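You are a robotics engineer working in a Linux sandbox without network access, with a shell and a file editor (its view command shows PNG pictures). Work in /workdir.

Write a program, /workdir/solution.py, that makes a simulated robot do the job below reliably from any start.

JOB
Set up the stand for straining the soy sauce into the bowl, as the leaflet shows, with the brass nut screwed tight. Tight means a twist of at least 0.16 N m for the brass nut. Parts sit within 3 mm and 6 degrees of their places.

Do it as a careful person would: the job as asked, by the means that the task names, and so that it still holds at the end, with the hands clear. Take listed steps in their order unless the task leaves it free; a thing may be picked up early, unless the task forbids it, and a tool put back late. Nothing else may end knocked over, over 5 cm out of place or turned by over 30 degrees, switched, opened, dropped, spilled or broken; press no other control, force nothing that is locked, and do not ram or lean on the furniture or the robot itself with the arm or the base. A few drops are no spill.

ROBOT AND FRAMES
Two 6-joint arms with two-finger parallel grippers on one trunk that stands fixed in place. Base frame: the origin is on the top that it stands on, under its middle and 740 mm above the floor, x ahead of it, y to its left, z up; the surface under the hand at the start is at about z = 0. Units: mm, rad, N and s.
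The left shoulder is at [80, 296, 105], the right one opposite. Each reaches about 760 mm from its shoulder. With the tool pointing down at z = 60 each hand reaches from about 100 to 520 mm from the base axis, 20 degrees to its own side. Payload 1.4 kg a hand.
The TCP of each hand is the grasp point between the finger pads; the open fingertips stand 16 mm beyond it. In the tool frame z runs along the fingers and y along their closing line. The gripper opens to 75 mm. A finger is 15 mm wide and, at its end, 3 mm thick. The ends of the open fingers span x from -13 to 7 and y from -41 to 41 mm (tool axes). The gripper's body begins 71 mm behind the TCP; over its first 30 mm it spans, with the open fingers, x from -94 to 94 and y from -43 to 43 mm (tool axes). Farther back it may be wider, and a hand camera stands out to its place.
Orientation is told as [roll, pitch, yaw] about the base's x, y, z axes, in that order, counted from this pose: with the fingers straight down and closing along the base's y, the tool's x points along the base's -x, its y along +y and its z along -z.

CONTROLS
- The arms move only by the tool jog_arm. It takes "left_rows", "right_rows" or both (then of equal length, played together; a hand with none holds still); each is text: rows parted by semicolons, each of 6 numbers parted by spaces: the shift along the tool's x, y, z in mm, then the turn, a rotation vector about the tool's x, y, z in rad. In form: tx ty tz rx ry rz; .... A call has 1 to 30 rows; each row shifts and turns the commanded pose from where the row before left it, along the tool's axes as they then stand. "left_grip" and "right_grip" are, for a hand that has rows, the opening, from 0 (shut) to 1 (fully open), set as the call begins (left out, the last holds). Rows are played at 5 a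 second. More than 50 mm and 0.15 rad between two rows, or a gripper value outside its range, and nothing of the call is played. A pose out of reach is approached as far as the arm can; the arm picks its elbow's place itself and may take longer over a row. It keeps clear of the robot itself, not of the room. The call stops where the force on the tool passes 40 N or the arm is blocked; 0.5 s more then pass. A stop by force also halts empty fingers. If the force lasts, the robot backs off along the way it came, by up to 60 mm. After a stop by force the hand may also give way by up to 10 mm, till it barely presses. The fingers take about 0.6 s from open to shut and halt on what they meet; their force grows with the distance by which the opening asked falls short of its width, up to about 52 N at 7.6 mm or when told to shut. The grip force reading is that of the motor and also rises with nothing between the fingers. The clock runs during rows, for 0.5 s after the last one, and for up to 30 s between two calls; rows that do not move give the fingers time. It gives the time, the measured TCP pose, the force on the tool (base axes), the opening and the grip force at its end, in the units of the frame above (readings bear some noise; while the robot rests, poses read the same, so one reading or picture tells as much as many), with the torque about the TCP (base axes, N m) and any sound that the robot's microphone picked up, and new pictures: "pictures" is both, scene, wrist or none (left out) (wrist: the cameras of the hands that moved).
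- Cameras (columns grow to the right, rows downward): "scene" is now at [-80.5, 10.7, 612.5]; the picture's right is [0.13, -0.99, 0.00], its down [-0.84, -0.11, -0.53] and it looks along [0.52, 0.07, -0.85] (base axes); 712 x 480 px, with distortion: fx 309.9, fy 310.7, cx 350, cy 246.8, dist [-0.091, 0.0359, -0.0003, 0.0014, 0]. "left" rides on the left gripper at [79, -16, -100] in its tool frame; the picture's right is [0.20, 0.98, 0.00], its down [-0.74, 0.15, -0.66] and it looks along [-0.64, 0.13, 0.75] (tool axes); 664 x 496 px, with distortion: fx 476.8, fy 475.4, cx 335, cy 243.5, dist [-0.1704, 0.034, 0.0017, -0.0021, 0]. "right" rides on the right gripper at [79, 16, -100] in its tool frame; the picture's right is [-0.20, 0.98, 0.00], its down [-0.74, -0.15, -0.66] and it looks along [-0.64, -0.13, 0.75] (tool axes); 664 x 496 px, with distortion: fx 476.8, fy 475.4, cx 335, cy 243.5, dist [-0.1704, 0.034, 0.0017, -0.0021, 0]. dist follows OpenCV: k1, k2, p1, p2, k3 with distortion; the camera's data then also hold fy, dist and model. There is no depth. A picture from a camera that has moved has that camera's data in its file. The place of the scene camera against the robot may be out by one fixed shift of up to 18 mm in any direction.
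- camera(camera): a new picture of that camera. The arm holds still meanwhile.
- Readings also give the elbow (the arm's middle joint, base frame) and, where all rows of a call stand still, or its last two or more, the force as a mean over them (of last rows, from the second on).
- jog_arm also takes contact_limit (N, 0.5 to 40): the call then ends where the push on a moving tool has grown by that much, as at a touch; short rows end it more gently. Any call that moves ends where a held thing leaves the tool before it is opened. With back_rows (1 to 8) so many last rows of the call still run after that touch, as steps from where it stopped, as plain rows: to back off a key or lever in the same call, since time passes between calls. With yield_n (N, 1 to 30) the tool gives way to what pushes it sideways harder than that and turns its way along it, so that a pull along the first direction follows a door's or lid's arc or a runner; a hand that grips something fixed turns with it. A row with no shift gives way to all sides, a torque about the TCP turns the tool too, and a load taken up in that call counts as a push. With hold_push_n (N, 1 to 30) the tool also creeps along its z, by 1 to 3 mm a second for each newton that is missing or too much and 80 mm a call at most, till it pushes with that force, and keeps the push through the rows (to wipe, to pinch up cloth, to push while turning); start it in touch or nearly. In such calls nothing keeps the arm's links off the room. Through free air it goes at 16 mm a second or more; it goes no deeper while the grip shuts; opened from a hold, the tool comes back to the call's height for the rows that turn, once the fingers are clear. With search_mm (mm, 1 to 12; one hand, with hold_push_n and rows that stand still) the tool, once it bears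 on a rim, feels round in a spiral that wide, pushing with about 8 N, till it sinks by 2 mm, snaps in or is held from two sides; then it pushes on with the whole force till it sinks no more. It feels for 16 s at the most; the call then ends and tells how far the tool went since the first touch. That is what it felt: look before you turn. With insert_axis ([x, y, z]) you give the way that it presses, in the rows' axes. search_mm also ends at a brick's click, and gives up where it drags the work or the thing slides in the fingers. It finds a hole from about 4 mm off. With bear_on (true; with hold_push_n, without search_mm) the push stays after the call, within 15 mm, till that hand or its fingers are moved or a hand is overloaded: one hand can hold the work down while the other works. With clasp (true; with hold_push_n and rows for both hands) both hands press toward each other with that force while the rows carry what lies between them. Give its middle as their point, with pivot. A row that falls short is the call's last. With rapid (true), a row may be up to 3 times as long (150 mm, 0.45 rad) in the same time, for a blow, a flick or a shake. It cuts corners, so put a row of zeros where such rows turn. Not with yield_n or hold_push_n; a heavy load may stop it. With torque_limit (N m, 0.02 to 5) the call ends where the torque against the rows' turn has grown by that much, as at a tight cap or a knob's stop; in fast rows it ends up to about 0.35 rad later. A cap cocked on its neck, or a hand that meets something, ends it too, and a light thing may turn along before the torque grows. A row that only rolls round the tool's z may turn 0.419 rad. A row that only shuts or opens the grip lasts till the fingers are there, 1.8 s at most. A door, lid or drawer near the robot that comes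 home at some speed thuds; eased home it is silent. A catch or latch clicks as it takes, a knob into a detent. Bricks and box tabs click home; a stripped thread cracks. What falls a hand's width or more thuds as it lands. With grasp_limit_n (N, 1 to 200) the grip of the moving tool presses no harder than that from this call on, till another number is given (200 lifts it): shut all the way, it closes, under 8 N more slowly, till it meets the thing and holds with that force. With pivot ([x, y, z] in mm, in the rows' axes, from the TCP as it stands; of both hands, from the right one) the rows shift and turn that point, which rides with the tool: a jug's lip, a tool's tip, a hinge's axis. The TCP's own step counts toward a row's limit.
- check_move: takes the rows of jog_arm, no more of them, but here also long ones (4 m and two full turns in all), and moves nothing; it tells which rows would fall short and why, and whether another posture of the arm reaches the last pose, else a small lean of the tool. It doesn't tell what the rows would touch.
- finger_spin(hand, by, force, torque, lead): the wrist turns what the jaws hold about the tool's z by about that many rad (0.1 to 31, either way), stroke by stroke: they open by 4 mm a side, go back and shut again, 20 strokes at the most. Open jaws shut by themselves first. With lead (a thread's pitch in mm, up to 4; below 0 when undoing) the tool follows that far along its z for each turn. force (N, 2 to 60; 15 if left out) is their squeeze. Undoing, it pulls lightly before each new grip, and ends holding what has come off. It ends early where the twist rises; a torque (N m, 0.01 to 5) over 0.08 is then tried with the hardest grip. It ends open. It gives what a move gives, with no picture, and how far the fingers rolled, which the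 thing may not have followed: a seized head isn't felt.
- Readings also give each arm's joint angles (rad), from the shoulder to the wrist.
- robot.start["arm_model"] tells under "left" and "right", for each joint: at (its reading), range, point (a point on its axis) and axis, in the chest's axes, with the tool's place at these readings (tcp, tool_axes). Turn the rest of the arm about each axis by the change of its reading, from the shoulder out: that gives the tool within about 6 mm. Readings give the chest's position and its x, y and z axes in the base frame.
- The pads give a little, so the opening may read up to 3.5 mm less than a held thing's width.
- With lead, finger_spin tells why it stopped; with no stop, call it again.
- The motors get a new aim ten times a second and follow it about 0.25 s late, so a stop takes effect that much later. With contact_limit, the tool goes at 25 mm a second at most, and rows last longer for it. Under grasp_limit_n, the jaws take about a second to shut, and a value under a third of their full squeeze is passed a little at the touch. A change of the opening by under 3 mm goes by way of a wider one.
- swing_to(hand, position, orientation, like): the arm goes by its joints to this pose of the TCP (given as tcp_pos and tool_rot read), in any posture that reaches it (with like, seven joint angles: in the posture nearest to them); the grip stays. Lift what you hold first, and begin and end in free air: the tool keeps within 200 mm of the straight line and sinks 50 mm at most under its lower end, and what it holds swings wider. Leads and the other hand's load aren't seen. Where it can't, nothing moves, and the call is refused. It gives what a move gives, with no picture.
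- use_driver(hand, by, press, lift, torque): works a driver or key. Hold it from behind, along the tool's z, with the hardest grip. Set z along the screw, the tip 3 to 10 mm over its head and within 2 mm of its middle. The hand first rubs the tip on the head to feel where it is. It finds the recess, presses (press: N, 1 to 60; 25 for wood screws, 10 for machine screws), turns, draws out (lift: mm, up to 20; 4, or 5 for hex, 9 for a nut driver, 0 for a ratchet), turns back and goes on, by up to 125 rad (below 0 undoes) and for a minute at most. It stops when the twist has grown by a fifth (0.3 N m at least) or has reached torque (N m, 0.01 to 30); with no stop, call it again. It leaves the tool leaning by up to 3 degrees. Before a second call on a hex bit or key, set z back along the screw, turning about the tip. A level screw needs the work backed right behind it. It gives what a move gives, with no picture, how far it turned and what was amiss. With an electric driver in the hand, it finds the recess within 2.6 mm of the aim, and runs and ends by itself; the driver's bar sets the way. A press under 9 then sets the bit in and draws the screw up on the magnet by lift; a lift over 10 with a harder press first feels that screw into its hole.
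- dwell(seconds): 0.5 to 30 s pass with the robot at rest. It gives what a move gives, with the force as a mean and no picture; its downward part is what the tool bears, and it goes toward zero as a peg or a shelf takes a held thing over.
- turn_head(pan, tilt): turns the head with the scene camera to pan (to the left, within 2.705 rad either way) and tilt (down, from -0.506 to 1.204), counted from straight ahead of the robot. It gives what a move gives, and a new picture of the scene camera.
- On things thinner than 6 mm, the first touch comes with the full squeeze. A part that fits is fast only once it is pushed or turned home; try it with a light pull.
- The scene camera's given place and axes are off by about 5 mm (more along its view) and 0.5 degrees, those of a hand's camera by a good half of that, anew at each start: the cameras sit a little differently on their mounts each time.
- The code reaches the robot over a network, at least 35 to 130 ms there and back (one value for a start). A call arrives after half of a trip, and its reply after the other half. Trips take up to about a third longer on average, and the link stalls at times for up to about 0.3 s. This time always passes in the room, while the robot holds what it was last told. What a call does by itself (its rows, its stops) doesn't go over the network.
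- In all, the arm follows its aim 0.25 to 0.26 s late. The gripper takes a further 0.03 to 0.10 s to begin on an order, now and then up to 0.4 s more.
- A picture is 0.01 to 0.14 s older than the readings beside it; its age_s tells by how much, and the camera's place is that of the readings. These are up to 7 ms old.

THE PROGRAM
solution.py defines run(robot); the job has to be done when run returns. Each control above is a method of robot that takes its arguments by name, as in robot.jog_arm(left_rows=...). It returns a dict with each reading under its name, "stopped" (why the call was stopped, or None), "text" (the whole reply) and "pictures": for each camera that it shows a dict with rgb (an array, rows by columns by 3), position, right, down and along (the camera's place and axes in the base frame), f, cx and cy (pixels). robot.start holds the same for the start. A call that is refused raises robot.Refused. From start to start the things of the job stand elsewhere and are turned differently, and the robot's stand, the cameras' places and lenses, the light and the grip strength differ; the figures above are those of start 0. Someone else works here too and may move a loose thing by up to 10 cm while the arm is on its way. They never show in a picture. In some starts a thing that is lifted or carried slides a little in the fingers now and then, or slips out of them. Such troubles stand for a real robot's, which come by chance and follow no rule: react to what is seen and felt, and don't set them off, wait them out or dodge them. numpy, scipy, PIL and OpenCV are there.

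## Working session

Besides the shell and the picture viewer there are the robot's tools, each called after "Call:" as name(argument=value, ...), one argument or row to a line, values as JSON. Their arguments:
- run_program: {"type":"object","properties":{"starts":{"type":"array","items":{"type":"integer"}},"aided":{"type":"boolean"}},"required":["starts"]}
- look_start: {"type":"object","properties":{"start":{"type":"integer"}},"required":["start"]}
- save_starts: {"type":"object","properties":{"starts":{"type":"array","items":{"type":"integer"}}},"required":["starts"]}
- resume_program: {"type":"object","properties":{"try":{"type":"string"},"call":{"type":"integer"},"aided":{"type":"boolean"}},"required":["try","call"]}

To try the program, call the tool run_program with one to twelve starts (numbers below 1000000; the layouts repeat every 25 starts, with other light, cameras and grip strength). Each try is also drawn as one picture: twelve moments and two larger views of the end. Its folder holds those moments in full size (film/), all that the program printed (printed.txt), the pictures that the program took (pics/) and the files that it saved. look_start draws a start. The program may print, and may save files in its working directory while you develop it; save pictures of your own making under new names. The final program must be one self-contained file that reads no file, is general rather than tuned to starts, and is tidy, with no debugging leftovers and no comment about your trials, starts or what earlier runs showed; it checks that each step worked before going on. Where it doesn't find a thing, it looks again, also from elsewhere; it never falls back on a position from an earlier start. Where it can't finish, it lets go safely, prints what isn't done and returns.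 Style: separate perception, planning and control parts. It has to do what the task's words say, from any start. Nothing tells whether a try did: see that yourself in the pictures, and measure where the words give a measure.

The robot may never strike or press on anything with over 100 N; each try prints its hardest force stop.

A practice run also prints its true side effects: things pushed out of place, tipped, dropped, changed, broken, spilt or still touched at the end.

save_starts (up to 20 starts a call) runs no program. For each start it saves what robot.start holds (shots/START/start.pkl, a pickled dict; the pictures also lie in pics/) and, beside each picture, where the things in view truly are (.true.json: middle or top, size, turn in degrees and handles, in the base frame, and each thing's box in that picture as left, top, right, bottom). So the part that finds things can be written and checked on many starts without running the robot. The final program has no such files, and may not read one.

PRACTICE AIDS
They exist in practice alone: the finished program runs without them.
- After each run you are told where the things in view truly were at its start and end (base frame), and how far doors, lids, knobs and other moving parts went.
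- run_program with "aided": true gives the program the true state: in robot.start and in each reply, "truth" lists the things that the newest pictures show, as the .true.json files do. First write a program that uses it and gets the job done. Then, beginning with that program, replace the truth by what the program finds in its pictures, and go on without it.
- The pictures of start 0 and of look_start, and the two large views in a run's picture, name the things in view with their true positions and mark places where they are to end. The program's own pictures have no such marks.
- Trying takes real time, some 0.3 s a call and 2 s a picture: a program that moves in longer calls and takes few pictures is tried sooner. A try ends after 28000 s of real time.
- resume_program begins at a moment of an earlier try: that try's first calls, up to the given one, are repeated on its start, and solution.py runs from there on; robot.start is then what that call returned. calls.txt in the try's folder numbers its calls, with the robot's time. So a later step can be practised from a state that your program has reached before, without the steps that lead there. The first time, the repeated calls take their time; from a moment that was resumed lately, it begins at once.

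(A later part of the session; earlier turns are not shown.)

```bash
cd /workdir; cat src/36_world.py src/38_find.py
```

```text
SEEN = 0.45     # the share of a thing's outline that must lie on edges for a picture to bear it out
BELIED = 0.38   # the share under which a close picture shows that it is not there


class World:
    """All that is believed, and the ways in which pictures change it."""

    def __init__(self):
        self.belief = Filter()
        self.arms = {side: Arm(self.belief, side) for side in SIDES}
        self.head = Head(self.belief)
        self.bodies = []
        self.casts = {}           # each camera's colour cast, as each of its pictures had it
        self.table_depth = None   # how far inside the table's edge each spot of the grid lies

    def add(self, kind):
        self.bodies.append(Body(self.belief, kind))
        return self.bodies[-1]

    def view(self, name, picture):
        """A picture with the robot's own parts masked out."""
        view = View(picture)
        view.source = self.arms.get(name, self.head)
        self.recall(view)
        for arm in self.arms.values():
            view.covered |= arm_mask(view, arm)
        self.casts.setdefault(name, []).append(view.daylight())
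        view.white = np.median(self.casts[name], 0)
        return view

    def align_fingers(self, arm, picture):
        """Learn how a hand's camera sits from a picture of its empty fingers against a plain background."""
        def poses_of(state):
            return inverse(arm.lens(state))[..., None, :, :]

        view, solid = View(picture), finger_solid(arm.opening)
        view.covered[rack_row(view, arm):] = True
        poses, slopes = self.belief.linearise(poses_of)
        noise = spread(0.15, 0.002)
        fit = Fit(view, [solid], poses, slopes @ self.belief.covariance @ slopes.T + noise).solve()
        if fit.support[0] > 0.4:
            self.belief.absorb(poses_of, noise, fit)
        return fit.support[0]

    def top_at(self, spots):
        """The height of the table, board or base at each spot."""
        heights = np.zeros(len(spots))
        for body in self.bodies:
            if body.solid in FLAT_SOLIDS:
                slab = body.solid.pieces[0]
                inside = slab.distance(apply(inverse(body.pose()), np.c_[spots, np.full(len(spots), 4.0)])) < 0
                heights[inside] = slab.vertices[:, 2].max()
        return heights

    def ground(self, body):
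        """Take in that a loose part touches the top under it, unless it plainly lies on something else."""
        pose, vertices = body.pose(), body.solid.vertices
        points = apply(pose, vertices)
        gaps = points[:, 2] - np.min([self.top_at(points[:, :2] + aside) for aside in 3 * SQUARE[:, :2, 0]], 0)
        if -8 < gaps.min() < 4.5:
            slopes = np.r_[pose[2, :3], np.cross(vertices[gaps.argmin()], pose[2, :3])]
            self.belief.constrain(body.block, slopes, -gaps.min(), 0.6)

    def is_open(self, spots, skip=()):
        """Which spots are in front of the leaflet and not taken by the robot or by a known thing."""
        free = norm(spots) > 65
        for foot in ARM_FEET.values():
            free &= (abs(spots - foot[:2, 3]) > FOOT.pieces[0].vertices.max(0)[:2]).any(1)
        for body in self.bodies:
            if body in skip or body.solid in FLAT_SOLIDS or body.carrier is not None:
                continue
            if body.kind is LEAFLET:
                x, y, _ = apply(inverse(body.pose()), np.c_[spots, np.zeros(len(spots))]).T
                free &= (x < body.solid.low[0]) | ((abs(y) > body.solid.high[1]) & (x < 0))
            else:
                hull = ConvexHull(apply(body.pose(), body.solid.vertices)[:, :2]).equations
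                free &= (spots @ hull[:, :2].T + hull[:, 2]).max(1) > (-12 if body.kind in (RING_ARM, POST) else 5)
        return free

    def recall(self, view):
        """Turn the believed scene camera to where it was for a picture."""
        if view.source is self.head:
            self.head.note(view.told_pose)

    def placed(self, view, skip=()):
        """Solids and their poses in a camera's axes, for all things but some."""
        seen = inverse(view.source.camera())
        return [(body.solid, seen @ body.pose()) for body in self.bodies if body not in skip]

    def in_view(self, view, body):
        points = apply(inverse(view.source.camera()) @ body.pose(), body.solid.cloud)
        return view.shows(points).sum() >= 5

    def register(self, view, bodies):
        """Fit things to a picture and learn from those that it bears out.  Returns each one's support."""
        self.recall(view)
        bodies = [body for body in bodies if self.in_view(view, body)]
        verdict = {}
        while bodies:
            def poses_of(state):
                return inverse(view.source.camera(state))[..., None, :, :] @ np.stack([b.pose(state) for b in bodies], -3)

            poses, slopes = self.belief.linearise(poses_of)
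            noise = block_diag(*[fit_noise(view, body.solid, pose) for body, pose in zip(bodies, poses)])
            steady = slopes @ self.belief.covariance @ slopes.T + noise
            slips = {body: slopes[:, body.block] @ body.slip @ slopes[:, body.block].T
                     for body in self.bodies if body.slip is not None}
            fit = Fit(view, [body.solid for body in bodies], poses, steady + sum(slips.values()),
                      self.placed(view, bodies)).solve()
            verdict.update({body: support for body, support, count in zip(bodies, fit.support, fit.counts) if count >= 25})
            good = (fit.support >= SEEN) & (fit.counts >= 10)
            if good.all():
                for body in slipped(fit, steady, slips):
                    body.loosen()
                self.belief.absorb(poses_of, noise, fit)
                view.source.looks += 1
                for body in bodies:
                    if body.is_loose:
                        self.ground(body)
                break
            bodies = list(itertools.compress(bodies, good))
        return verdict

    def relocate(self, view, body, candidates, covariance, least=0.6):
        """Seek a carried thing near some poses in its carrier's axes.  Returns whether it was found."""
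        carrier = inverse(view.source.camera()) @ body.carrier.pose()
        fits = [Fit(view, [body.solid], pose[None], covariance, self.placed(view, [body])).solve(tries=1)
                for pose in carrier @ candidates]
        best = max(fits, key=lambda fit: fit.support[0] * fit.counts[0] / (fit.counts[0] + 20))
        if best.support[0] < least or best.counts[0] < 25:
            return False
        body.put(body.carrier, inverse(carrier) @ best.poses[0], covariance, body.slip)
        return self.register(view, [body]).get(body, 0.0) >= SEEN


def slipped(fit, prior, slips):
    """The things that have slipped: those whose slips, added to a prior, explain a fit better."""
    slips = dict(slips)
    while slips:
        body = max(slips, key=lambda each: fit.evidence(prior + slips[each]))
        if fit.evidence(prior + slips[body]) < fit.evidence(prior) + 1:
            return
        prior = prior + slips.pop(body)
        yield body


def arm_mask(view, arm):
    """The pixels where an arm shows; what it holds in front of itself is left free."""
    seen = inverse(view.source.camera())
    near, far = np.zeros((2, *view.covered.shape), np.uint8)
    if arm is view.source:
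        near[rack_row(view, arm):] = 1
    else:
        centres, radii = arm_spheres(arm.side, arm.links(arm.posture), arm.opening)
        reach = norm((seen @ arm.pose())[:3, 3])
        for centre, radius in zip(apply(seen, centres[radii > 5]), radii[radii > 5]):
            if centre[2] > radius and norm(centre[:2]) < 1.6 * centre[2]:
                pixel, size = view.project(centre).astype(int).tolist(), int(radius / centre[2] * view.focal[0]) + 2
                cv2.circle(far if norm(centre) > reach else near, pixel, size, 1, -1)
        if arm.load:
            far[view.silhouette(arm.load.solid, seen @ arm.load.pose(), 10)] = 0
    return (near + far > 0) | view.silhouette(finger_solid(arm.opening), seen @ arm.pose(), 3)


def rack_row(view, arm):
    """The row of a hand's picture below which its own gripper's body may show."""
    return int(view.project(apply(inverse(arm.lens()), np.array([(7.0, 0, -62)])))[0, 1]) - 25


def fit_noise(view, solid, pose):
    """What a fitted pose is off by however many edges bear it out: blur and the model's own errors."""
    middle = apply(pose, solid.middle[None])[0]
    across = 0.08 + 0.12 * norm(middle) / view.focal[0]
    ray = pose[:3, :3].T @ unit(middle)
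    noise = spread(across, across / solid.radius)
    noise[:3, :3] += np.outer(ray, ray) * (across * norm(middle) / solid.radius) ** 2
    return carried(shift(*solid.middle), noise)
# =============================================================================
# Perception: finding things
# =============================================================================

TABLE_SHAPE = (220, 90)
TABLE_GRID = np.stack(np.meshgrid(np.arange(TABLE_SHAPE[1]), np.arange(TABLE_SHAPE[0]) - 110), -1).reshape(-1, 2) * 8.0


@dataclass
class Sighting:
    score: float
    pose: np.ndarray

    def __lt__(self, other):
        return self.score < other.score


def resting_spread(kind, pose):
    """How far a sighted thing may be from its resting pose: loose parts can lie tilted on an edge."""
    upright = spread((4, 4, 3), (0.1, 0.1, 0.12)) if kind.width else spread((8, 8, 0.3), (0.002, 0.002, 0.04))
    middle = apply(pose, kind.solid.middle[None])[0]
    return carried(inverse(pose) @ shift(*middle), upright)


def facing_patches(view, solid, pose):
    """Pixels of a solid's coloured patches that face the camera, by colour."""
    points, normals, colours, _ = solid.patches
    seen = apply(pose, points)
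    keep = ((normals @ pose[:3, :3].T * unit(seen)).sum(1) < -0.25) & view.shows(seen)
    keep[keep] = ~solid.hides(pose, seen[keep])
    return {name: view.project(seen[keep & (colours == name)]) for name in np.unique(colours[keep])}


def colour_match(view, patches, moves=np.zeros((1, 2))):
    shares = [view.lookup(view.colour(name), pixels[:40] + moves[:, None] if len(pixels) < 40 else
                          pixels[::len(pixels) // 20] + moves[:, None]).mean(1) for name, pixels in patches.items()]
    return np.mean(shares, 0) if shares else np.zeros(len(moves))


def colour_marks(world, view, kind):
    """For each spot of the table, how much a picture shows a patch of a thing's colour and size there."""
    seen, solid = inverse(view.source.camera()), kind.solid
    colour = view.colour(kind.colour).copy()
    for body in world.bodies:
        if body.kind in (TUB, BASE) and kind.width:
            colour[view.silhouette(body.solid, seen @ body.pose(), 1)] *= 0.3
    points = apply(seen, np.c_[TABLE_GRID, np.full(len(TABLE_GRID), solid.middle[2] + 4)])
    pixels, sums = view.project(points), cv2.integral(colour)
    half = np.sort(solid.high - solid.low)[1] / 2 * view.focal[0] / np.maximum(points[:, 2:], 20)

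    def mean_within(reach):
        (left, top), (right, bottom) = (np.clip(pixels + way * reach + 1, 0, view.size).astype(int).T for way in (-1, 1))
        total = sums[bottom, right] - sums[top, right] - sums[bottom, left] + sums[top, left]
        return total / np.maximum((right - left) * (bottom - top), 1)

    return (mean_within(0.8 * half) - mean_within(1.8 * half)) * view.shows(points)


def table_spots(world, views):
    """Which spots of the grid lie on the table: those within the hull of all the wood and boards seen."""
    wood = np.zeros(len(TABLE_GRID), bool)
    for view in views:
        points = apply(inverse(view.told_pose), np.c_[TABLE_GRID, np.zeros(len(TABLE_GRID))])
        wood |= view.shows(points) & (view.lookup(cv2.blur(view.colour("wood"), (7, 7)), view.project(points)) > 0.7)
    wood |= world.top_at(TABLE_GRID) > 0
    count, labels = cv2.connectedComponents(wood.reshape(TABLE_SHAPE).astype(np.uint8))
    largest = np.bincount(labels.ravel(), minlength=2)[1:].argmax() + 1
    hull = ConvexHull(TABLE_GRID[labels.ravel() == largest]).equations
    return -(TABLE_GRID @ hull[:, :2].T + hull[:, 2]).max(1)


def likely_spots(world, views, kind, skip, vain):
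    """The free spots that best match a thing's colour, each with the view that shows it most fully."""
    marks = []
    for view in views:
        world.recall(view)
        marks.append(colour_marks(world, view, kind))
    marks = np.max(marks, 0) * (world.is_open(TABLE_GRID, skip) & (world.table_depth > 0) if kind.width else 1)
    for spot in vain:
        marks[norm(TABLE_GRID - spot) < 40] = 0
    for _ in range(8):
        if marks.max() < 0.02:
            return
        spot = TABLE_GRID[marks.argmax()]
        marks[norm(TABLE_GRID - spot) < max(kind.solid.radius, 30)] = 0
        yield spot, clearest_view(views, spot, kind.solid.radius)


def clearest_view(views, spot, radius):
    points = apply(shift(*spot, 15) @ circle(12), np.array([(radius, 0, 0), (radius / 2, 0, 0)])).reshape(-1, 3)
    seen = [apply(inverse(view.told_pose), points) for view in views]
    return views[np.argmax([view.shows(ring).mean() + 0.1 * unit(ring)[:, 2].mean() for view, ring in zip(views, seen)])]


def guesses_near(world, view, kind, spot, reach, group):
    """Resting poses of one group within reach of a spot, best first by how the picture's edges and colours suit them."""
    camera, solid = view.source.camera(), kind.solid
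    place = shift(*spot, world.top_at(spot[None])[0] if kind.width else 0.0)
    scale = view.focal[0] / norm(place[:3, 3] + solid.middle[2] * UP - camera[:3, 3])
    factor = min(1.0, 38 / (scale * solid.radius))
    small = view.shrunk(factor) if factor < 0.9 else view
    span = reach * scale * small.size[0] / view.size[0]
    moves = np.stack(np.meshgrid(*[np.arange(-span, span + 1, 1.5)] * 2), -1).reshape(-1, 2)
    width, height = small.size
    guesses = []
    for pose in place @ group:
        seen = inverse(camera) @ pose
        outline = visible_outline(small, solid, seen, (), 2.5)
        if len(outline[0]) < 12:
            continue
        pixels, normals, _ = small.contour(seen, *outline[:2])
        columns, rows = (np.clip(pixels[:, axis] + moves[:, axis, None] + 0.5, 0, last).astype(np.int32)
                         for axis, last in enumerate((width - 1, height - 1)))
        edges = small.edge_maps.ravel()[(rows * width + columns) * 8 + direction_bins(normals)]
        marks = 3 * edges.sum(1) / (len(pixels) + 10) + 0.5 * colour_match(small, facing_patches(small, solid, seen), moves)
        middle = apply(pose, solid.middle[None])[0]
        pixel = small.project(apply(seen, solid.middle[None])[0]) + moves[marks.argmax()]
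        ray = camera[:3, :3] @ small.rays(pixel)[0]
        moved = camera[:3, 3] + ray * (middle[2] - camera[2, 3]) / ray[2] - middle
        guesses.append(Sighting(marks.max(), shift(*moved) @ pose))
    return sorted(guesses, reverse=True)


def examine(world, view, kind, guess, skip):
    """Refine a guess at full resolution and score it anew."""
    camera, solid = view.source.camera(), kind.solid
    seen = inverse(camera) @ guess.pose
    prior = resting_spread(kind, guess.pose)
    blockers = [(other, pose) for other, pose in world.placed(view, skip) if other not in FLAT_SOLIDS]
    fit = Fit(view, [solid], seen[None], prior, blockers).solve(tries=1)
    if fit.counts[0] < 12:
        return Sighting(0.0, guess.pose)
    pixels, normals, _ = fit.contours()
    standout = view.lookup(view.edge_maps, pixels)[np.arange(len(pixels)), direction_bins(normals)].mean()
    edges = (0.6 * fit.support[0] + 1.4 * standout) * fit.counts[0] / (fit.counts[0] + 10)
    unlikely = 0.003 * fit.step @ np.linalg.solve(prior, fit.step) + 0.04 * (tilt_of(guess.pose) > 0.1)
    colours = colour_match(view, facing_patches(view, solid, fit.poses[0]))[0]
    cloud = apply(fit.poses[0], solid.cloud)
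    taken = max([(other.distance(apply(inverse(pose), cloud)) < 3).mean() for other, pose in blockers], default=0)
    beyond = 10 * apply(fit.poses[0], solid.patches[0][solid.patches[2] == kind.colour])
    borrowed = max([other.hides(pose, beyond).mean() for other, pose in blockers if kind.colour in other.colours], default=0)
    return Sighting(edges + 0.4 * colours - 0.3 * borrowed - unlikely - 2 * max(taken - 0.1, 0), camera @ fit.poses[0])


def sight(world, view, kind, spot, reach, skip=(), groups=None):
    """The best-fitting pose of a thing near a spot; groups limits how many ways of lying are tried."""
    world.recall(view)
    guesses = [guess for group in kind.resting_poses[:groups]
               for guess in guesses_near(world, view, kind, spot, reach, group)[:3]]
    sightings = [examine(world, view, kind, guess, skip) for guess in guesses
                 if guess.score > max(0.3, max(guesses).score - 0.3)]
    return max(sightings, default=Sighting(0.0, shift(*spot, 0)))


def find(world, views, kind, skip=(), vain=()):
    """The best sighting of a thing anywhere in some views: first as it usually stands, then in any way.

    Spots where it has been sought in vain are left out.
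    """
    best = Sighting(0.0, np.eye(4))
    for groups in (1, None):
        for spot, view in likely_spots(world, views, kind, skip, vain):
            best = max(best, sight(world, view, kind, spot, 20 if kind.width else 80, skip, groups))
            if best.score > 1.0:
                break
        if best.score > 0.85:
            break
    return best
```

```bash
cd /workdir; cat src/40_room.py src/42_plans.py
```

```text
# =============================================================================
# Planning: free space and routes
# =============================================================================

JOINT_REACH_LOW = np.array([-2.0, -1.2, 0.45, -1.465, -1.35, -1.87])
JOINT_REACH_HIGH = np.array([2.0, 1.95, 2.9, 1.465, 1.35, 1.87])
ROUTE_GAP, ARM_MARGIN, GUARD_MARGIN = 18.0, 8.0, 20.0
HAND_MARKS = np.array([(0.0, 0, 10), (80, 0, -100), (-44, 0, -166)])   # points by which a hand's travel is measured


@dataclass
class Obstacle:
    low: np.ndarray
    high: np.ndarray
    distance: object

    @classmethod
    def of_solid(cls, solid, pose, margin=0.0):
        corners, back = apply(pose, solid.corners), inverse(pose)
        return cls(corners.min(0) - margin, corners.max(0) + margin,
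                   lambda points: solid.distance(apply(back, points)) - margin)

    @classmethod
    def of_capsule(cls, start, end, radius):
        start, end = np.array(start, float), np.array(end, float)
        return cls(np.minimum(start, end) - radius, np.maximum(start, end) + radius,
                   lambda points: segment_distance(points, start, end) - radius)

    @classmethod
    def of_spheres(cls, centres, radii):
        def distance(points):
            return np.min([norm(points - centre) - radius for centre, radius in zip(centres, radii)], 0)

        return cls((centres - radii[:, None]).min(0), (centres + radii[:, None]).max(0), distance)


def gaps_to(obstacles, points, radii, enough):
    """For each set of spheres, the gap to the nearest obstacle; gaps beyond enough are not told apart."""
    gaps = np.full(len(points), float(enough))
    points, reach = np.ascontiguousarray(np.moveaxis(points, 2, 0), np.float32), np.float32(radii + enough)
    low, high = points - reach, points + reach
    lowest, highest = low.min(2).T, high.max(2).T
    for obstacle in obstacles:
        near = np.nonzero((lowest < obstacle.high).all(1) & (highest > obstacle.low).all(1) & (gaps > -15))[0]
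        within = (low[:, near] < obstacle.high[:, None, None]) & (high[:, near] > obstacle.low[:, None, None])
        rows, columns = np.nonzero(within.all(0))
        if len(rows):
            np.minimum.at(gaps, near[rows], obstacle.distance(points[:, near[rows], columns].T) - radii[columns])
    return gaps


def arm_obstacles(arm, links, margin):
    """An arm with its links at some poses."""
    centres, radii = arm_spheres(arm.side, links, arm.opening)
    groups = [slice(0, 7), slice(7, len(LINK_RADII)), np.nonzero(radii[len(LINK_RADII):] > 5)[0] + len(LINK_RADII)]
    fingers = apply(links[5] @ WRIST_TO_TOOL, np.array([(x, y * (arm.opening / 2 + 5), z) for y in (-1, 1)
                                                        for x, z in [(-3, 4), (-14, -22), (-15, -48), (-50, -48)]]))
    return ([Obstacle.of_spheres(centres[group], radii[group] + margin) for group in groups]
            + [Obstacle.of_spheres(fingers, np.tile([13.0, 23.0, 26.0, 26.0], 2) + margin)])


def strain(postures):
    """How awkward postures are: near the ends of the joints, or far out.  Infinite where out of reach."""
    margins = np.minimum(postures - JOINT_REACH_LOW, JOINT_REACH_HIGH - postures)
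    wrist = (UPPER_ARM * np.sin(postures[..., 1]) - FOREARM_RISE * np.cos(postures[..., 1] + postures[..., 2])
             + FOREARM * np.sin(postures[..., 1] + postures[..., 2]))
    costs = (np.exp(-np.maximum(margins, 0) / 0.12).sum(-1) + 0.3 * postures[..., 4] ** 2 + 0.08 * postures[..., 5] ** 2
             + (wrist / 450) ** 2 + np.exp(-wrist / 40))
    return np.where((margins > 0).all(-1) & (wrist > -10), costs, np.inf)


class Room:
    """What one arm has to keep clear of: things where they truly are, and the robot as its own guard reckons it."""

    def __init__(self, world, arm, skip=(), alone=False, ahead=()):
        """Some things may be skipped; the other arm may count as parked, or as going on to more poses of its tool."""
        self.arm, self.base, self.bends = arm, arm.base(), arm.bends(arm.posture)
        self.doubt = 24.0 * 0.3 ** arm.looks
        other = next(each for each in world.arms.values() if each is not arm)
        feet = [shift(*foot[:2, 3], 0) for foot in ARM_FEET.values()]
        mast = [Obstacle.of_capsule(*capsule) for capsule in MAST]
        self.obstacles = mast + [Obstacle.of_solid(FOOT, foot) for foot in feet]
        self.obstacles += [Obstacle.of_solid(body.solid, body.pose(), 0 if body.trusted else 8) for body in world.bodies
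                           if body not in skip and body.carrier not in world.arms.values()]
        self.guarded = [Obstacle.of_solid(GUARDED_FOOT, foot, GUARD_MARGIN) for foot in feet]
        self.guarded += [Obstacle.of_solid(GUARDED_MAST, np.eye(4), GUARD_MARGIN), Obstacle.of_capsule(*MAST[1][:2], 46)]
        for posture in [PARKED] if alone else [other.posture, *map(other.posture_for, ahead)]:
            links = other.links(posture)
            self.obstacles += arm_obstacles(other, links, ARM_MARGIN)
            self.guarded += arm_obstacles(other, ARM_FEET[other.side] @ link_poses(posture), GUARD_MARGIN)
            if other.load and not alone:
                self.obstacles.append(Obstacle.of_solid(other.load.solid, links[5] @ WRIST_TO_TOOL @ other.load.relative()))

    def postures(self, tools):
        return solve_joints(inverse(self.base) @ tools) - self.bends

    def tools(self, postures):
        return self.base @ tool_pose(postures + self.bends)

    def gaps_of(self, points, radii, enough):
        """For each set of spheres, the gap to the table or the nearest obstacle."""
        gaps = gaps_to(self.obstacles, points, radii, enough + self.doubt)
        return np.minimum(gaps, (points[..., 2] - radii).min(1)) - self.doubt

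    def gaps(self, postures, opening, cargo=np.zeros((0, 3)), enough=12.0):
        """The gap that the arm, its hand and some carried points (tool axes) leave in each posture."""
        if len(postures) > 600:
            return np.concatenate([self.gaps(chunk, opening, cargo, enough) for chunk in np.array_split(postures, 2)])
        links = self.base @ link_poses(postures + self.bends)
        points, radii = arm_spheres(self.arm.side, links, opening)
        moving = np.r_[LINK_INDEX > 1, np.ones(len(radii) - len(LINK_INDEX), bool)]
        gaps = self.gaps_of(np.concatenate([points[:, moving], apply(links[:, 5] @ WRIST_TO_TOOL, cargo)], 1),
                            np.r_[radii[moving], np.zeros(len(cargo))], enough)
        return np.minimum(gaps, 1.5 * self.guard_gaps(postures, opening, enough / 1.5))

    def guard_gaps(self, postures, opening, enough):
        """The gap that each posture leaves to where the robot would stop the arm."""
        links = ARM_FEET[self.arm.side] @ link_poses(postures)
        points, radii = arm_spheres(self.arm.side, links, opening)
        hand = np.array([index for index in range(len(LINK_RADII), len(radii)) if radii[index] > 5 or index % 3 == 0])
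        own = segment_distance(points[:, hand], links[:, 1, None, :3, 3], links[:, 2, None, :3, 3]) - radii[hand]
        moving = np.r_[np.nonzero(LINK_INDEX > 1)[0], hand]
        return np.minimum(gaps_to(self.guarded, points[:, moving], radii[moving], enough), own.min(1) - 49)

    def route(self, goal):
        """Corners of a short joint path to a posture, found in a road map whose edges are checked on demand."""
        arm, start = self.arm, self.arm.posture
        cargo = apply(arm.load.relative(), arm.load.solid.cloud) if arm.load else np.zeros((0, 3))

        def gaps(postures):
            return self.gaps(postures, arm.opening, cargo, ROUTE_GAP)

        ends = np.array([start, goal])
        end_gaps, end_marks = gaps(ends) - 2.5, self.marks(ends)

        def is_free(postures):
            away = norm(self.marks(postures)[:, None] - end_marks).max(2)
            return gaps(postures) >= np.minimum((end_gaps + 0.12 * np.maximum(away - 15, 0)).min(1), ROUTE_GAP - 0.1)

        def edge_is_free(a, b):
            length = norm(np.diff(self.marks(np.linspace(a, b, 6)), axis=0)).max(1).sum()
            return is_free(np.linspace(a, b, 2 + int(length / 7))).all()

        if edge_is_free(start, goal):
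            return ends
        for count in (60, 200):
            nodes = self.waypoints(ends, count)
            nodes = np.vstack([ends, nodes[is_free(nodes)]])
            marks = self.marks(nodes)
            lengths = norm(marks[:, None] - marks).mean(2) + 40 * norm(nodes[:, None] - nodes) + 30
            lengths[0, 1] = lengths[1, 0] = np.inf
            checked = np.zeros(lengths.shape, bool)
            for _ in range(3 * count):
                total, previous = dijkstra(lengths, indices=1, return_predecessors=True)
                if not np.isfinite(total[0]):
                    break
                path = [0]
                while path[-1] != 1:
                    path.append(previous[path[-1]])
                for a, b in zip(path, path[1:]):
                    if not (checked[a, b] or edge_is_free(nodes[a], nodes[b])):
                        lengths[a, b] = lengths[b, a] = np.inf
                        break
                    checked[a, b] = checked[b, a] = True
                else:
                    return nodes[path]
        raise Setback(f"no free route for the {arm.side} arm")

    def marks(self, postures):
        return apply(self.tools(postures), HAND_MARKS)

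    def waypoints(self, ends, count):
        """Postures that may lead round obstacles: the ends backed off or raised, and others between them."""
        tools = self.tools(ends)
        eased = [shift(0, 0, rise) @ tools @ shift(0, 0, -back) for rise in (0, 40, 90, 160) for back in (0, 50, 110)]
        eased = self.postures(np.concatenate(eased[1:]))
        eased = np.vstack([eased[np.isfinite(strain(eased))], PARKED, [(end[0], *PARKED[1:]) for end in ends]])
        pairs = np.vstack([ends, eased])[RANDOM.integers(len(eased) + 2, size=(2, count))]
        mixed = pairs[0] + (pairs[1] - pairs[0]) * RANDOM.random((count, 1)) + RANDOM.normal(size=(count, 6)) * 0.18
        return np.vstack([eased, np.clip(mixed, JOINT_REACH_LOW, JOINT_REACH_HIGH)])
# =============================================================================
# Planning: grips, regrasps and viewpoints
# =============================================================================

STAND_OFF = 50.0                                                # the straight way in and out along the fingers
JAW_ROOM = 18.0                                                 # opening beyond a part's width
LIFT = 30.0                                                     # the straight way up from the table
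PAD_POINTS = [(-4.0, 0.0, 0.0), (-1.0, 5.0, 0.2), (1.5, 10.0, 0.8)]   # x and z on the pad, and their cost
REGRASP_COST, FAILURE_COST = 20.0, 6.0


def opening_for(kind):
    return min(kind.width + JAW_ROOM, FULL_OPENING)


@lru_cache(maxsize=None)
def grips_for(kind):
    """Tool poses in a part's axes at which only the pads touch it, and the cost of each."""
    leans = np.radians([*range(-165, -24, 15), *range(-24, 90, 6), *range(90, 181, 15)])
    leans = leans[abs(leans) <= kind.lean]
    pad_x, pad_z, pad_costs = np.array(PAD_POINTS).T
    grips = products(kind.pinches, turn(Y, -leans), DOWN, shift(-pad_x, 0, -pad_z))
    costs = np.tile(pad_costs * (0.5 + (kind.width / 28) ** 2), len(grips) // len(pad_costs))
    part = [Obstacle.of_solid(kind.solid, np.eye(4))]
    for opening, back, needed in [(kind.width + 6, 0, 1.0)] + [(opening_for(kind), back, 4.0) for back in (0, 20)]:
        centres, radii = hand_spheres(None, round(opening))
        gaps = np.concatenate([gaps_to(part, apply(some, centres - back * UP), radii, 5.0)
                               for some in np.array_split(grips, 1 + len(grips) // 500)])
        grips, costs = grips[gaps > needed], costs[gaps > needed]
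    return grips, costs


def hold_costs(room, kind, tools, rise, least_gap=2.0):
    """The cost of holding a part at each tool pose, with the way in, the way out and a straight rise."""
    shape, tools = tools.shape[:-2], tools.reshape(-1, 4, 4)
    wide, shut = opening_for(kind), kind.width
    ways = [(0, 0, wide), (0, STAND_OFF, wide), (rise, 0, shut), (0, 0, shut), (0, STAND_OFF / 2, wide)]
    ways += [(height, 0, shut) for height in np.linspace(0, rise, int(rise / 35) + 2)[1:-1]]
    alive, costs, gaps = np.nonzero(tools[:, 2, 2] < 0.2)[0], np.zeros(len(tools)), np.full(len(tools), np.inf)
    for up, back, _ in ways[:3]:
        costs[alive] += strain(room.postures(shift(0, 0, up) @ tools[alive] @ shift(0, 0, -back))) / 3
        alive = alive[np.isfinite(costs[alive])]
    for up, back, opening in ways:
        if not len(alive):
            break
        postures = room.postures(shift(0, 0, up) @ tools[alive] @ shift(0, 0, -back))
        gaps[alive] = np.minimum(gaps[alive], room.gaps(postures, opening))
        alive = alive[gaps[alive] > least_gap]
    result = np.full(len(tools), np.inf)
    result[alive] = costs[alive] + 4 * np.exp(-gaps[alive] / 3.5)
    return result.reshape(shape)


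@dataclass
class Stop:
    """A pose to which a part may be taken, and what it still costs to get it from there to its seat."""
    pose: np.ndarray
    rise: float
    value: float = 0.0


class Transfer:
    """The cheapest way to bring a part to its seat: straight, or by setting it down and taking it anew."""

    def __init__(self, world, part, seat, rise, failed):
        """Poses of the tool that have failed before are avoided where there are others."""
        self.world, self.part, self.kind, self.failed = world, part, part.kind, failed
        self.rooms = {side: Room(world, arm, [part], alone=True) for side, arm in world.arms.items()}
        self.grips, self.grip_costs = grips_for(self.kind)
        self.seat = Stop(seat, rise)
        self.stops, self.spare = [self.seat], spare_poses(world, part)
        self.onward = {side: self.costs_at(side, self.seat, self.grips).min(1) for side in SIDES}

    def costs_at(self, side, stop, grips, least_gap=2.0):
        """Costs by grip and by symmetry of the part."""
        tools = stop.pose @ self.kind.symmetry @ grips[:, None]
        likeness = sum(np.exp(-(norm(apply(tools - tool, HAND_MARKS)).max(-1) / 70) ** 2) for tool in self.failed)
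        return hold_costs(self.rooms[side], self.kind, tools, stop.rise, least_gap) + FAILURE_COST * likeness

    def best_pick(self, stop):
        """The cost, the side and the tool pose of the best way to take the part on from a stop."""
        choices = [(np.inf, "", None)]
        for side, onward in self.onward.items():
            useful = np.isfinite(onward)
            if useful.any():
                costs = self.costs_at(side, stop, self.grips[useful]) + (onward + self.grip_costs)[useful, None]
                grip, turned = np.unravel_index(costs.argmin(), costs.shape)
                choices.append((costs.min(), side, stop.pose @ self.kind.symmetry[turned] @ self.grips[useful][grip]))
        return min(choices, key=lambda choice: choice[0])

    def widen(self):
        """Allow the part to be set down in some more places."""
        poses = next(self.spare, None)
        if poses is None:
            raise Setback("no way was found to hold it")
        stops = [Stop(pose, LIFT) for pose in poses]
        for stop in stops:
            stop.value = REGRASP_COST + self.best_pick(stop)[0]
        stops = [stop for stop in stops if np.isfinite(stop.value)]
        some = RANDOM.permutation(len(self.grips))[:400]
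        for stop, (side, onward) in itertools.product(stops, self.onward.items()):
            onward[some] = np.minimum(onward[some], self.costs_at(side, stop, self.grips[some]).min(1) + stop.value)
        self.stops += stops

    def pick(self, rise):
        """The side and the tool pose with which to take the part where it lies."""
        while True:
            cost, side, tool = self.best_pick(Stop(self.part.pose(), rise))
            if np.isfinite(cost):
                return side, tool
            self.widen()

    def destination(self, side):
        """The stop to go to with the part as it is held, and the part's pose there."""
        grip = inverse(self.part.relative())[None]
        while True:
            for stop in sorted(self.stops, key=lambda stop: stop.value):
                costs = self.costs_at(side, stop, grip, least_gap=-1.0)[0]
                if np.isfinite(costs.min()):
                    return stop, stop.pose @ self.kind.symmetry[costs.argmin()]
            self.widen()


def clearing_height(world, part):
    """How far a part must rise straight up to be free of the table and of what is round it."""
    heights = np.arange(0.0, 140.0, 4.0)
    room = Room(world, world.arms["left"], [part], alone=True)
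    clouds = apply(shift(0, 0, heights) @ part.pose(), part.solid.cloud)
    return heights[room.gaps_of(clouds, np.zeros(clouds.shape[1]), 8.0) < 6].max(initial=-12) + 12


def clear_places(world, part):
    """Level places with room round them, best first, spread over the part of the table that the arms reach."""
    heights = world.top_at(TABLE_GRID).reshape(TABLE_SHAPE).astype(np.float32)
    free = (world.is_open(TABLE_GRID, [part]) & (world.table_depth > 20)).reshape(TABLE_SHAPE) & (heights < BASE_HEIGHT)
    level = cv2.morphologyEx(heights, cv2.MORPH_GRADIENT, np.ones((3, 3))) == 0
    space, flat = (8 * cv2.distanceTransform(mask.astype(np.uint8), cv2.DIST_L2, 3).ravel() for mask in (free, level))
    radius = min(part.solid.radius, 45)
    marks = np.minimum(space - radius, 50) + 0.3 * np.minimum(flat, 90) - 0.15 * norm((TABLE_GRID - (330, 0)) * (1.5, 0.6))
    marks[(flat < radius + 4) | (space < radius + 15) | (TABLE_GRID[:, 0] > 470)] = -np.inf
    places = []
    while len(places) < 16 and np.isfinite(marks.max()):
        places.append(shift(*TABLE_GRID[marks.argmax()], heights.ravel()[marks.argmax()]))
        marks[norm(TABLE_GRID - places[-1][:2, 3]) < 80] = -np.inf
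    return places


def spare_poses(world, part):
    """Batches of poses in which a part could be set down safely: first the usual way, then in other ways."""
    places, room = clear_places(world, part), Room(world, world.arms["left"], [part], alone=True)
    for group, first in itertools.product(part.kind.resting_poses[not part.kind.stands:], range(0, len(places), 4)):
        poses = products(places[first:first + 4], group[RANDOM.integers(2) if len(group) > 1 else 0::2])
        clouds = apply(poses, part.solid.cloud)
        tops = world.top_at(clouds[..., :2].reshape(-1, 2)).reshape(len(poses), -1)
        gaps = gaps_to(room.obstacles, clouds + 16 * UP, np.zeros(clouds.shape[1]), 16.0)
        yield poses[(np.ptp(tops, axis=1) == 0) & (gaps > 14)]


def best_stroke(world, part, seat):
    """The side, the grip and the headings with which a part on its seat is best turned clockwise."""
    grips, grip_costs = grips_for(part.kind)
    steps, choices = -np.arange(72) * np.pi / 36, []
    for side, arm in world.arms.items():
        room = Room(world, arm, [part], alone=True)
        worst = costs = hold_costs(room, part.kind, seat @ turn(Z, steps) @ grips[:, None], 10.0) + grip_costs[:, None]
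        for length in range(1, 20):
            worst = np.maximum(worst, np.roll(costs, -length, 1))
            grip, first = np.unravel_index(worst.argmin(), worst.shape)
            choices.append((worst.min() + 60 / length, side, grips[grip], steps[first] + steps[:length + 1]))
    cost, *stroke = min(choices, key=lambda choice: choice[0])
    if not np.isfinite(cost):
        raise Setback("no way was found to turn it")
    return stroke


def viewpoints(room, target, distance, elevation, unlike=()):
    """Postures, best first, in which a hand's camera has a clear view of a point.

    The wished distance and elevation are met where the arm can; so is the wish to look
    across some directions.
    """
    azimuths, elevations, ranges, rolls = (axis.ravel() for axis in np.meshgrid(
        np.arange(24) * np.pi / 12, np.radians([6, 15, 25, 35, 45, 55, 68]),
        distance * np.array([0.85, 1, 1.25, 1.6]), np.radians([0, 30, -30, 60, -60, 90, -90])))
    sights = shift(*target) @ turn(Z, azimuths) @ turn(Y, elevations + np.pi / 2)
    cameras = sights @ shift(0, 0, -ranges) @ turn(Z, rolls - np.pi / 2) @ turn(X, -0.16)
    postures = room.postures(cameras @ inverse(room.arm.lens()))
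    costs = (0.4 * strain(postures) + 4 * np.log(ranges / distance) ** 2 + 2.5 * (elevations - elevation) ** 2
             + 0.1 * norm(np.nan_to_num(postures) - room.arm.posture) + 0.15 * RANDOM.random(len(ranges)))
    for direction in unlike:
        costs += 3 * (sights[:, :3, 2] @ direction) ** 4
    order = np.argsort(costs)[:min(400, np.isfinite(costs).sum())]
    rays = apply(sights[order], np.linspace(-45, -0.75 * distance, 12)[:, None] * UP)
    costs[order] += 0.25 * (14 - room.gaps_of(rays, np.zeros(12), 14.0))
    order = order[room.gaps(postures[order], FULL_OPENING, enough=31.0) > 30]
    return [(costs[index], postures[index]) for index in sorted(order, key=lambda index: costs[index])]


def sweep_spots(world, first):
    """Spots that between them cover the part of the table within reach, the nearest to a given one first."""
    spots = TABLE_GRID[(world.table_depth > 40) & (TABLE_GRID[:, 0] > 90) & (TABLE_GRID[:, 0] < 560)]
    spots = spots[np.argsort(norm(spots - first))]
    while len(spots):
        yield spots[0]
        spots = spots[norm(spots - spots[0]) > 200]
```

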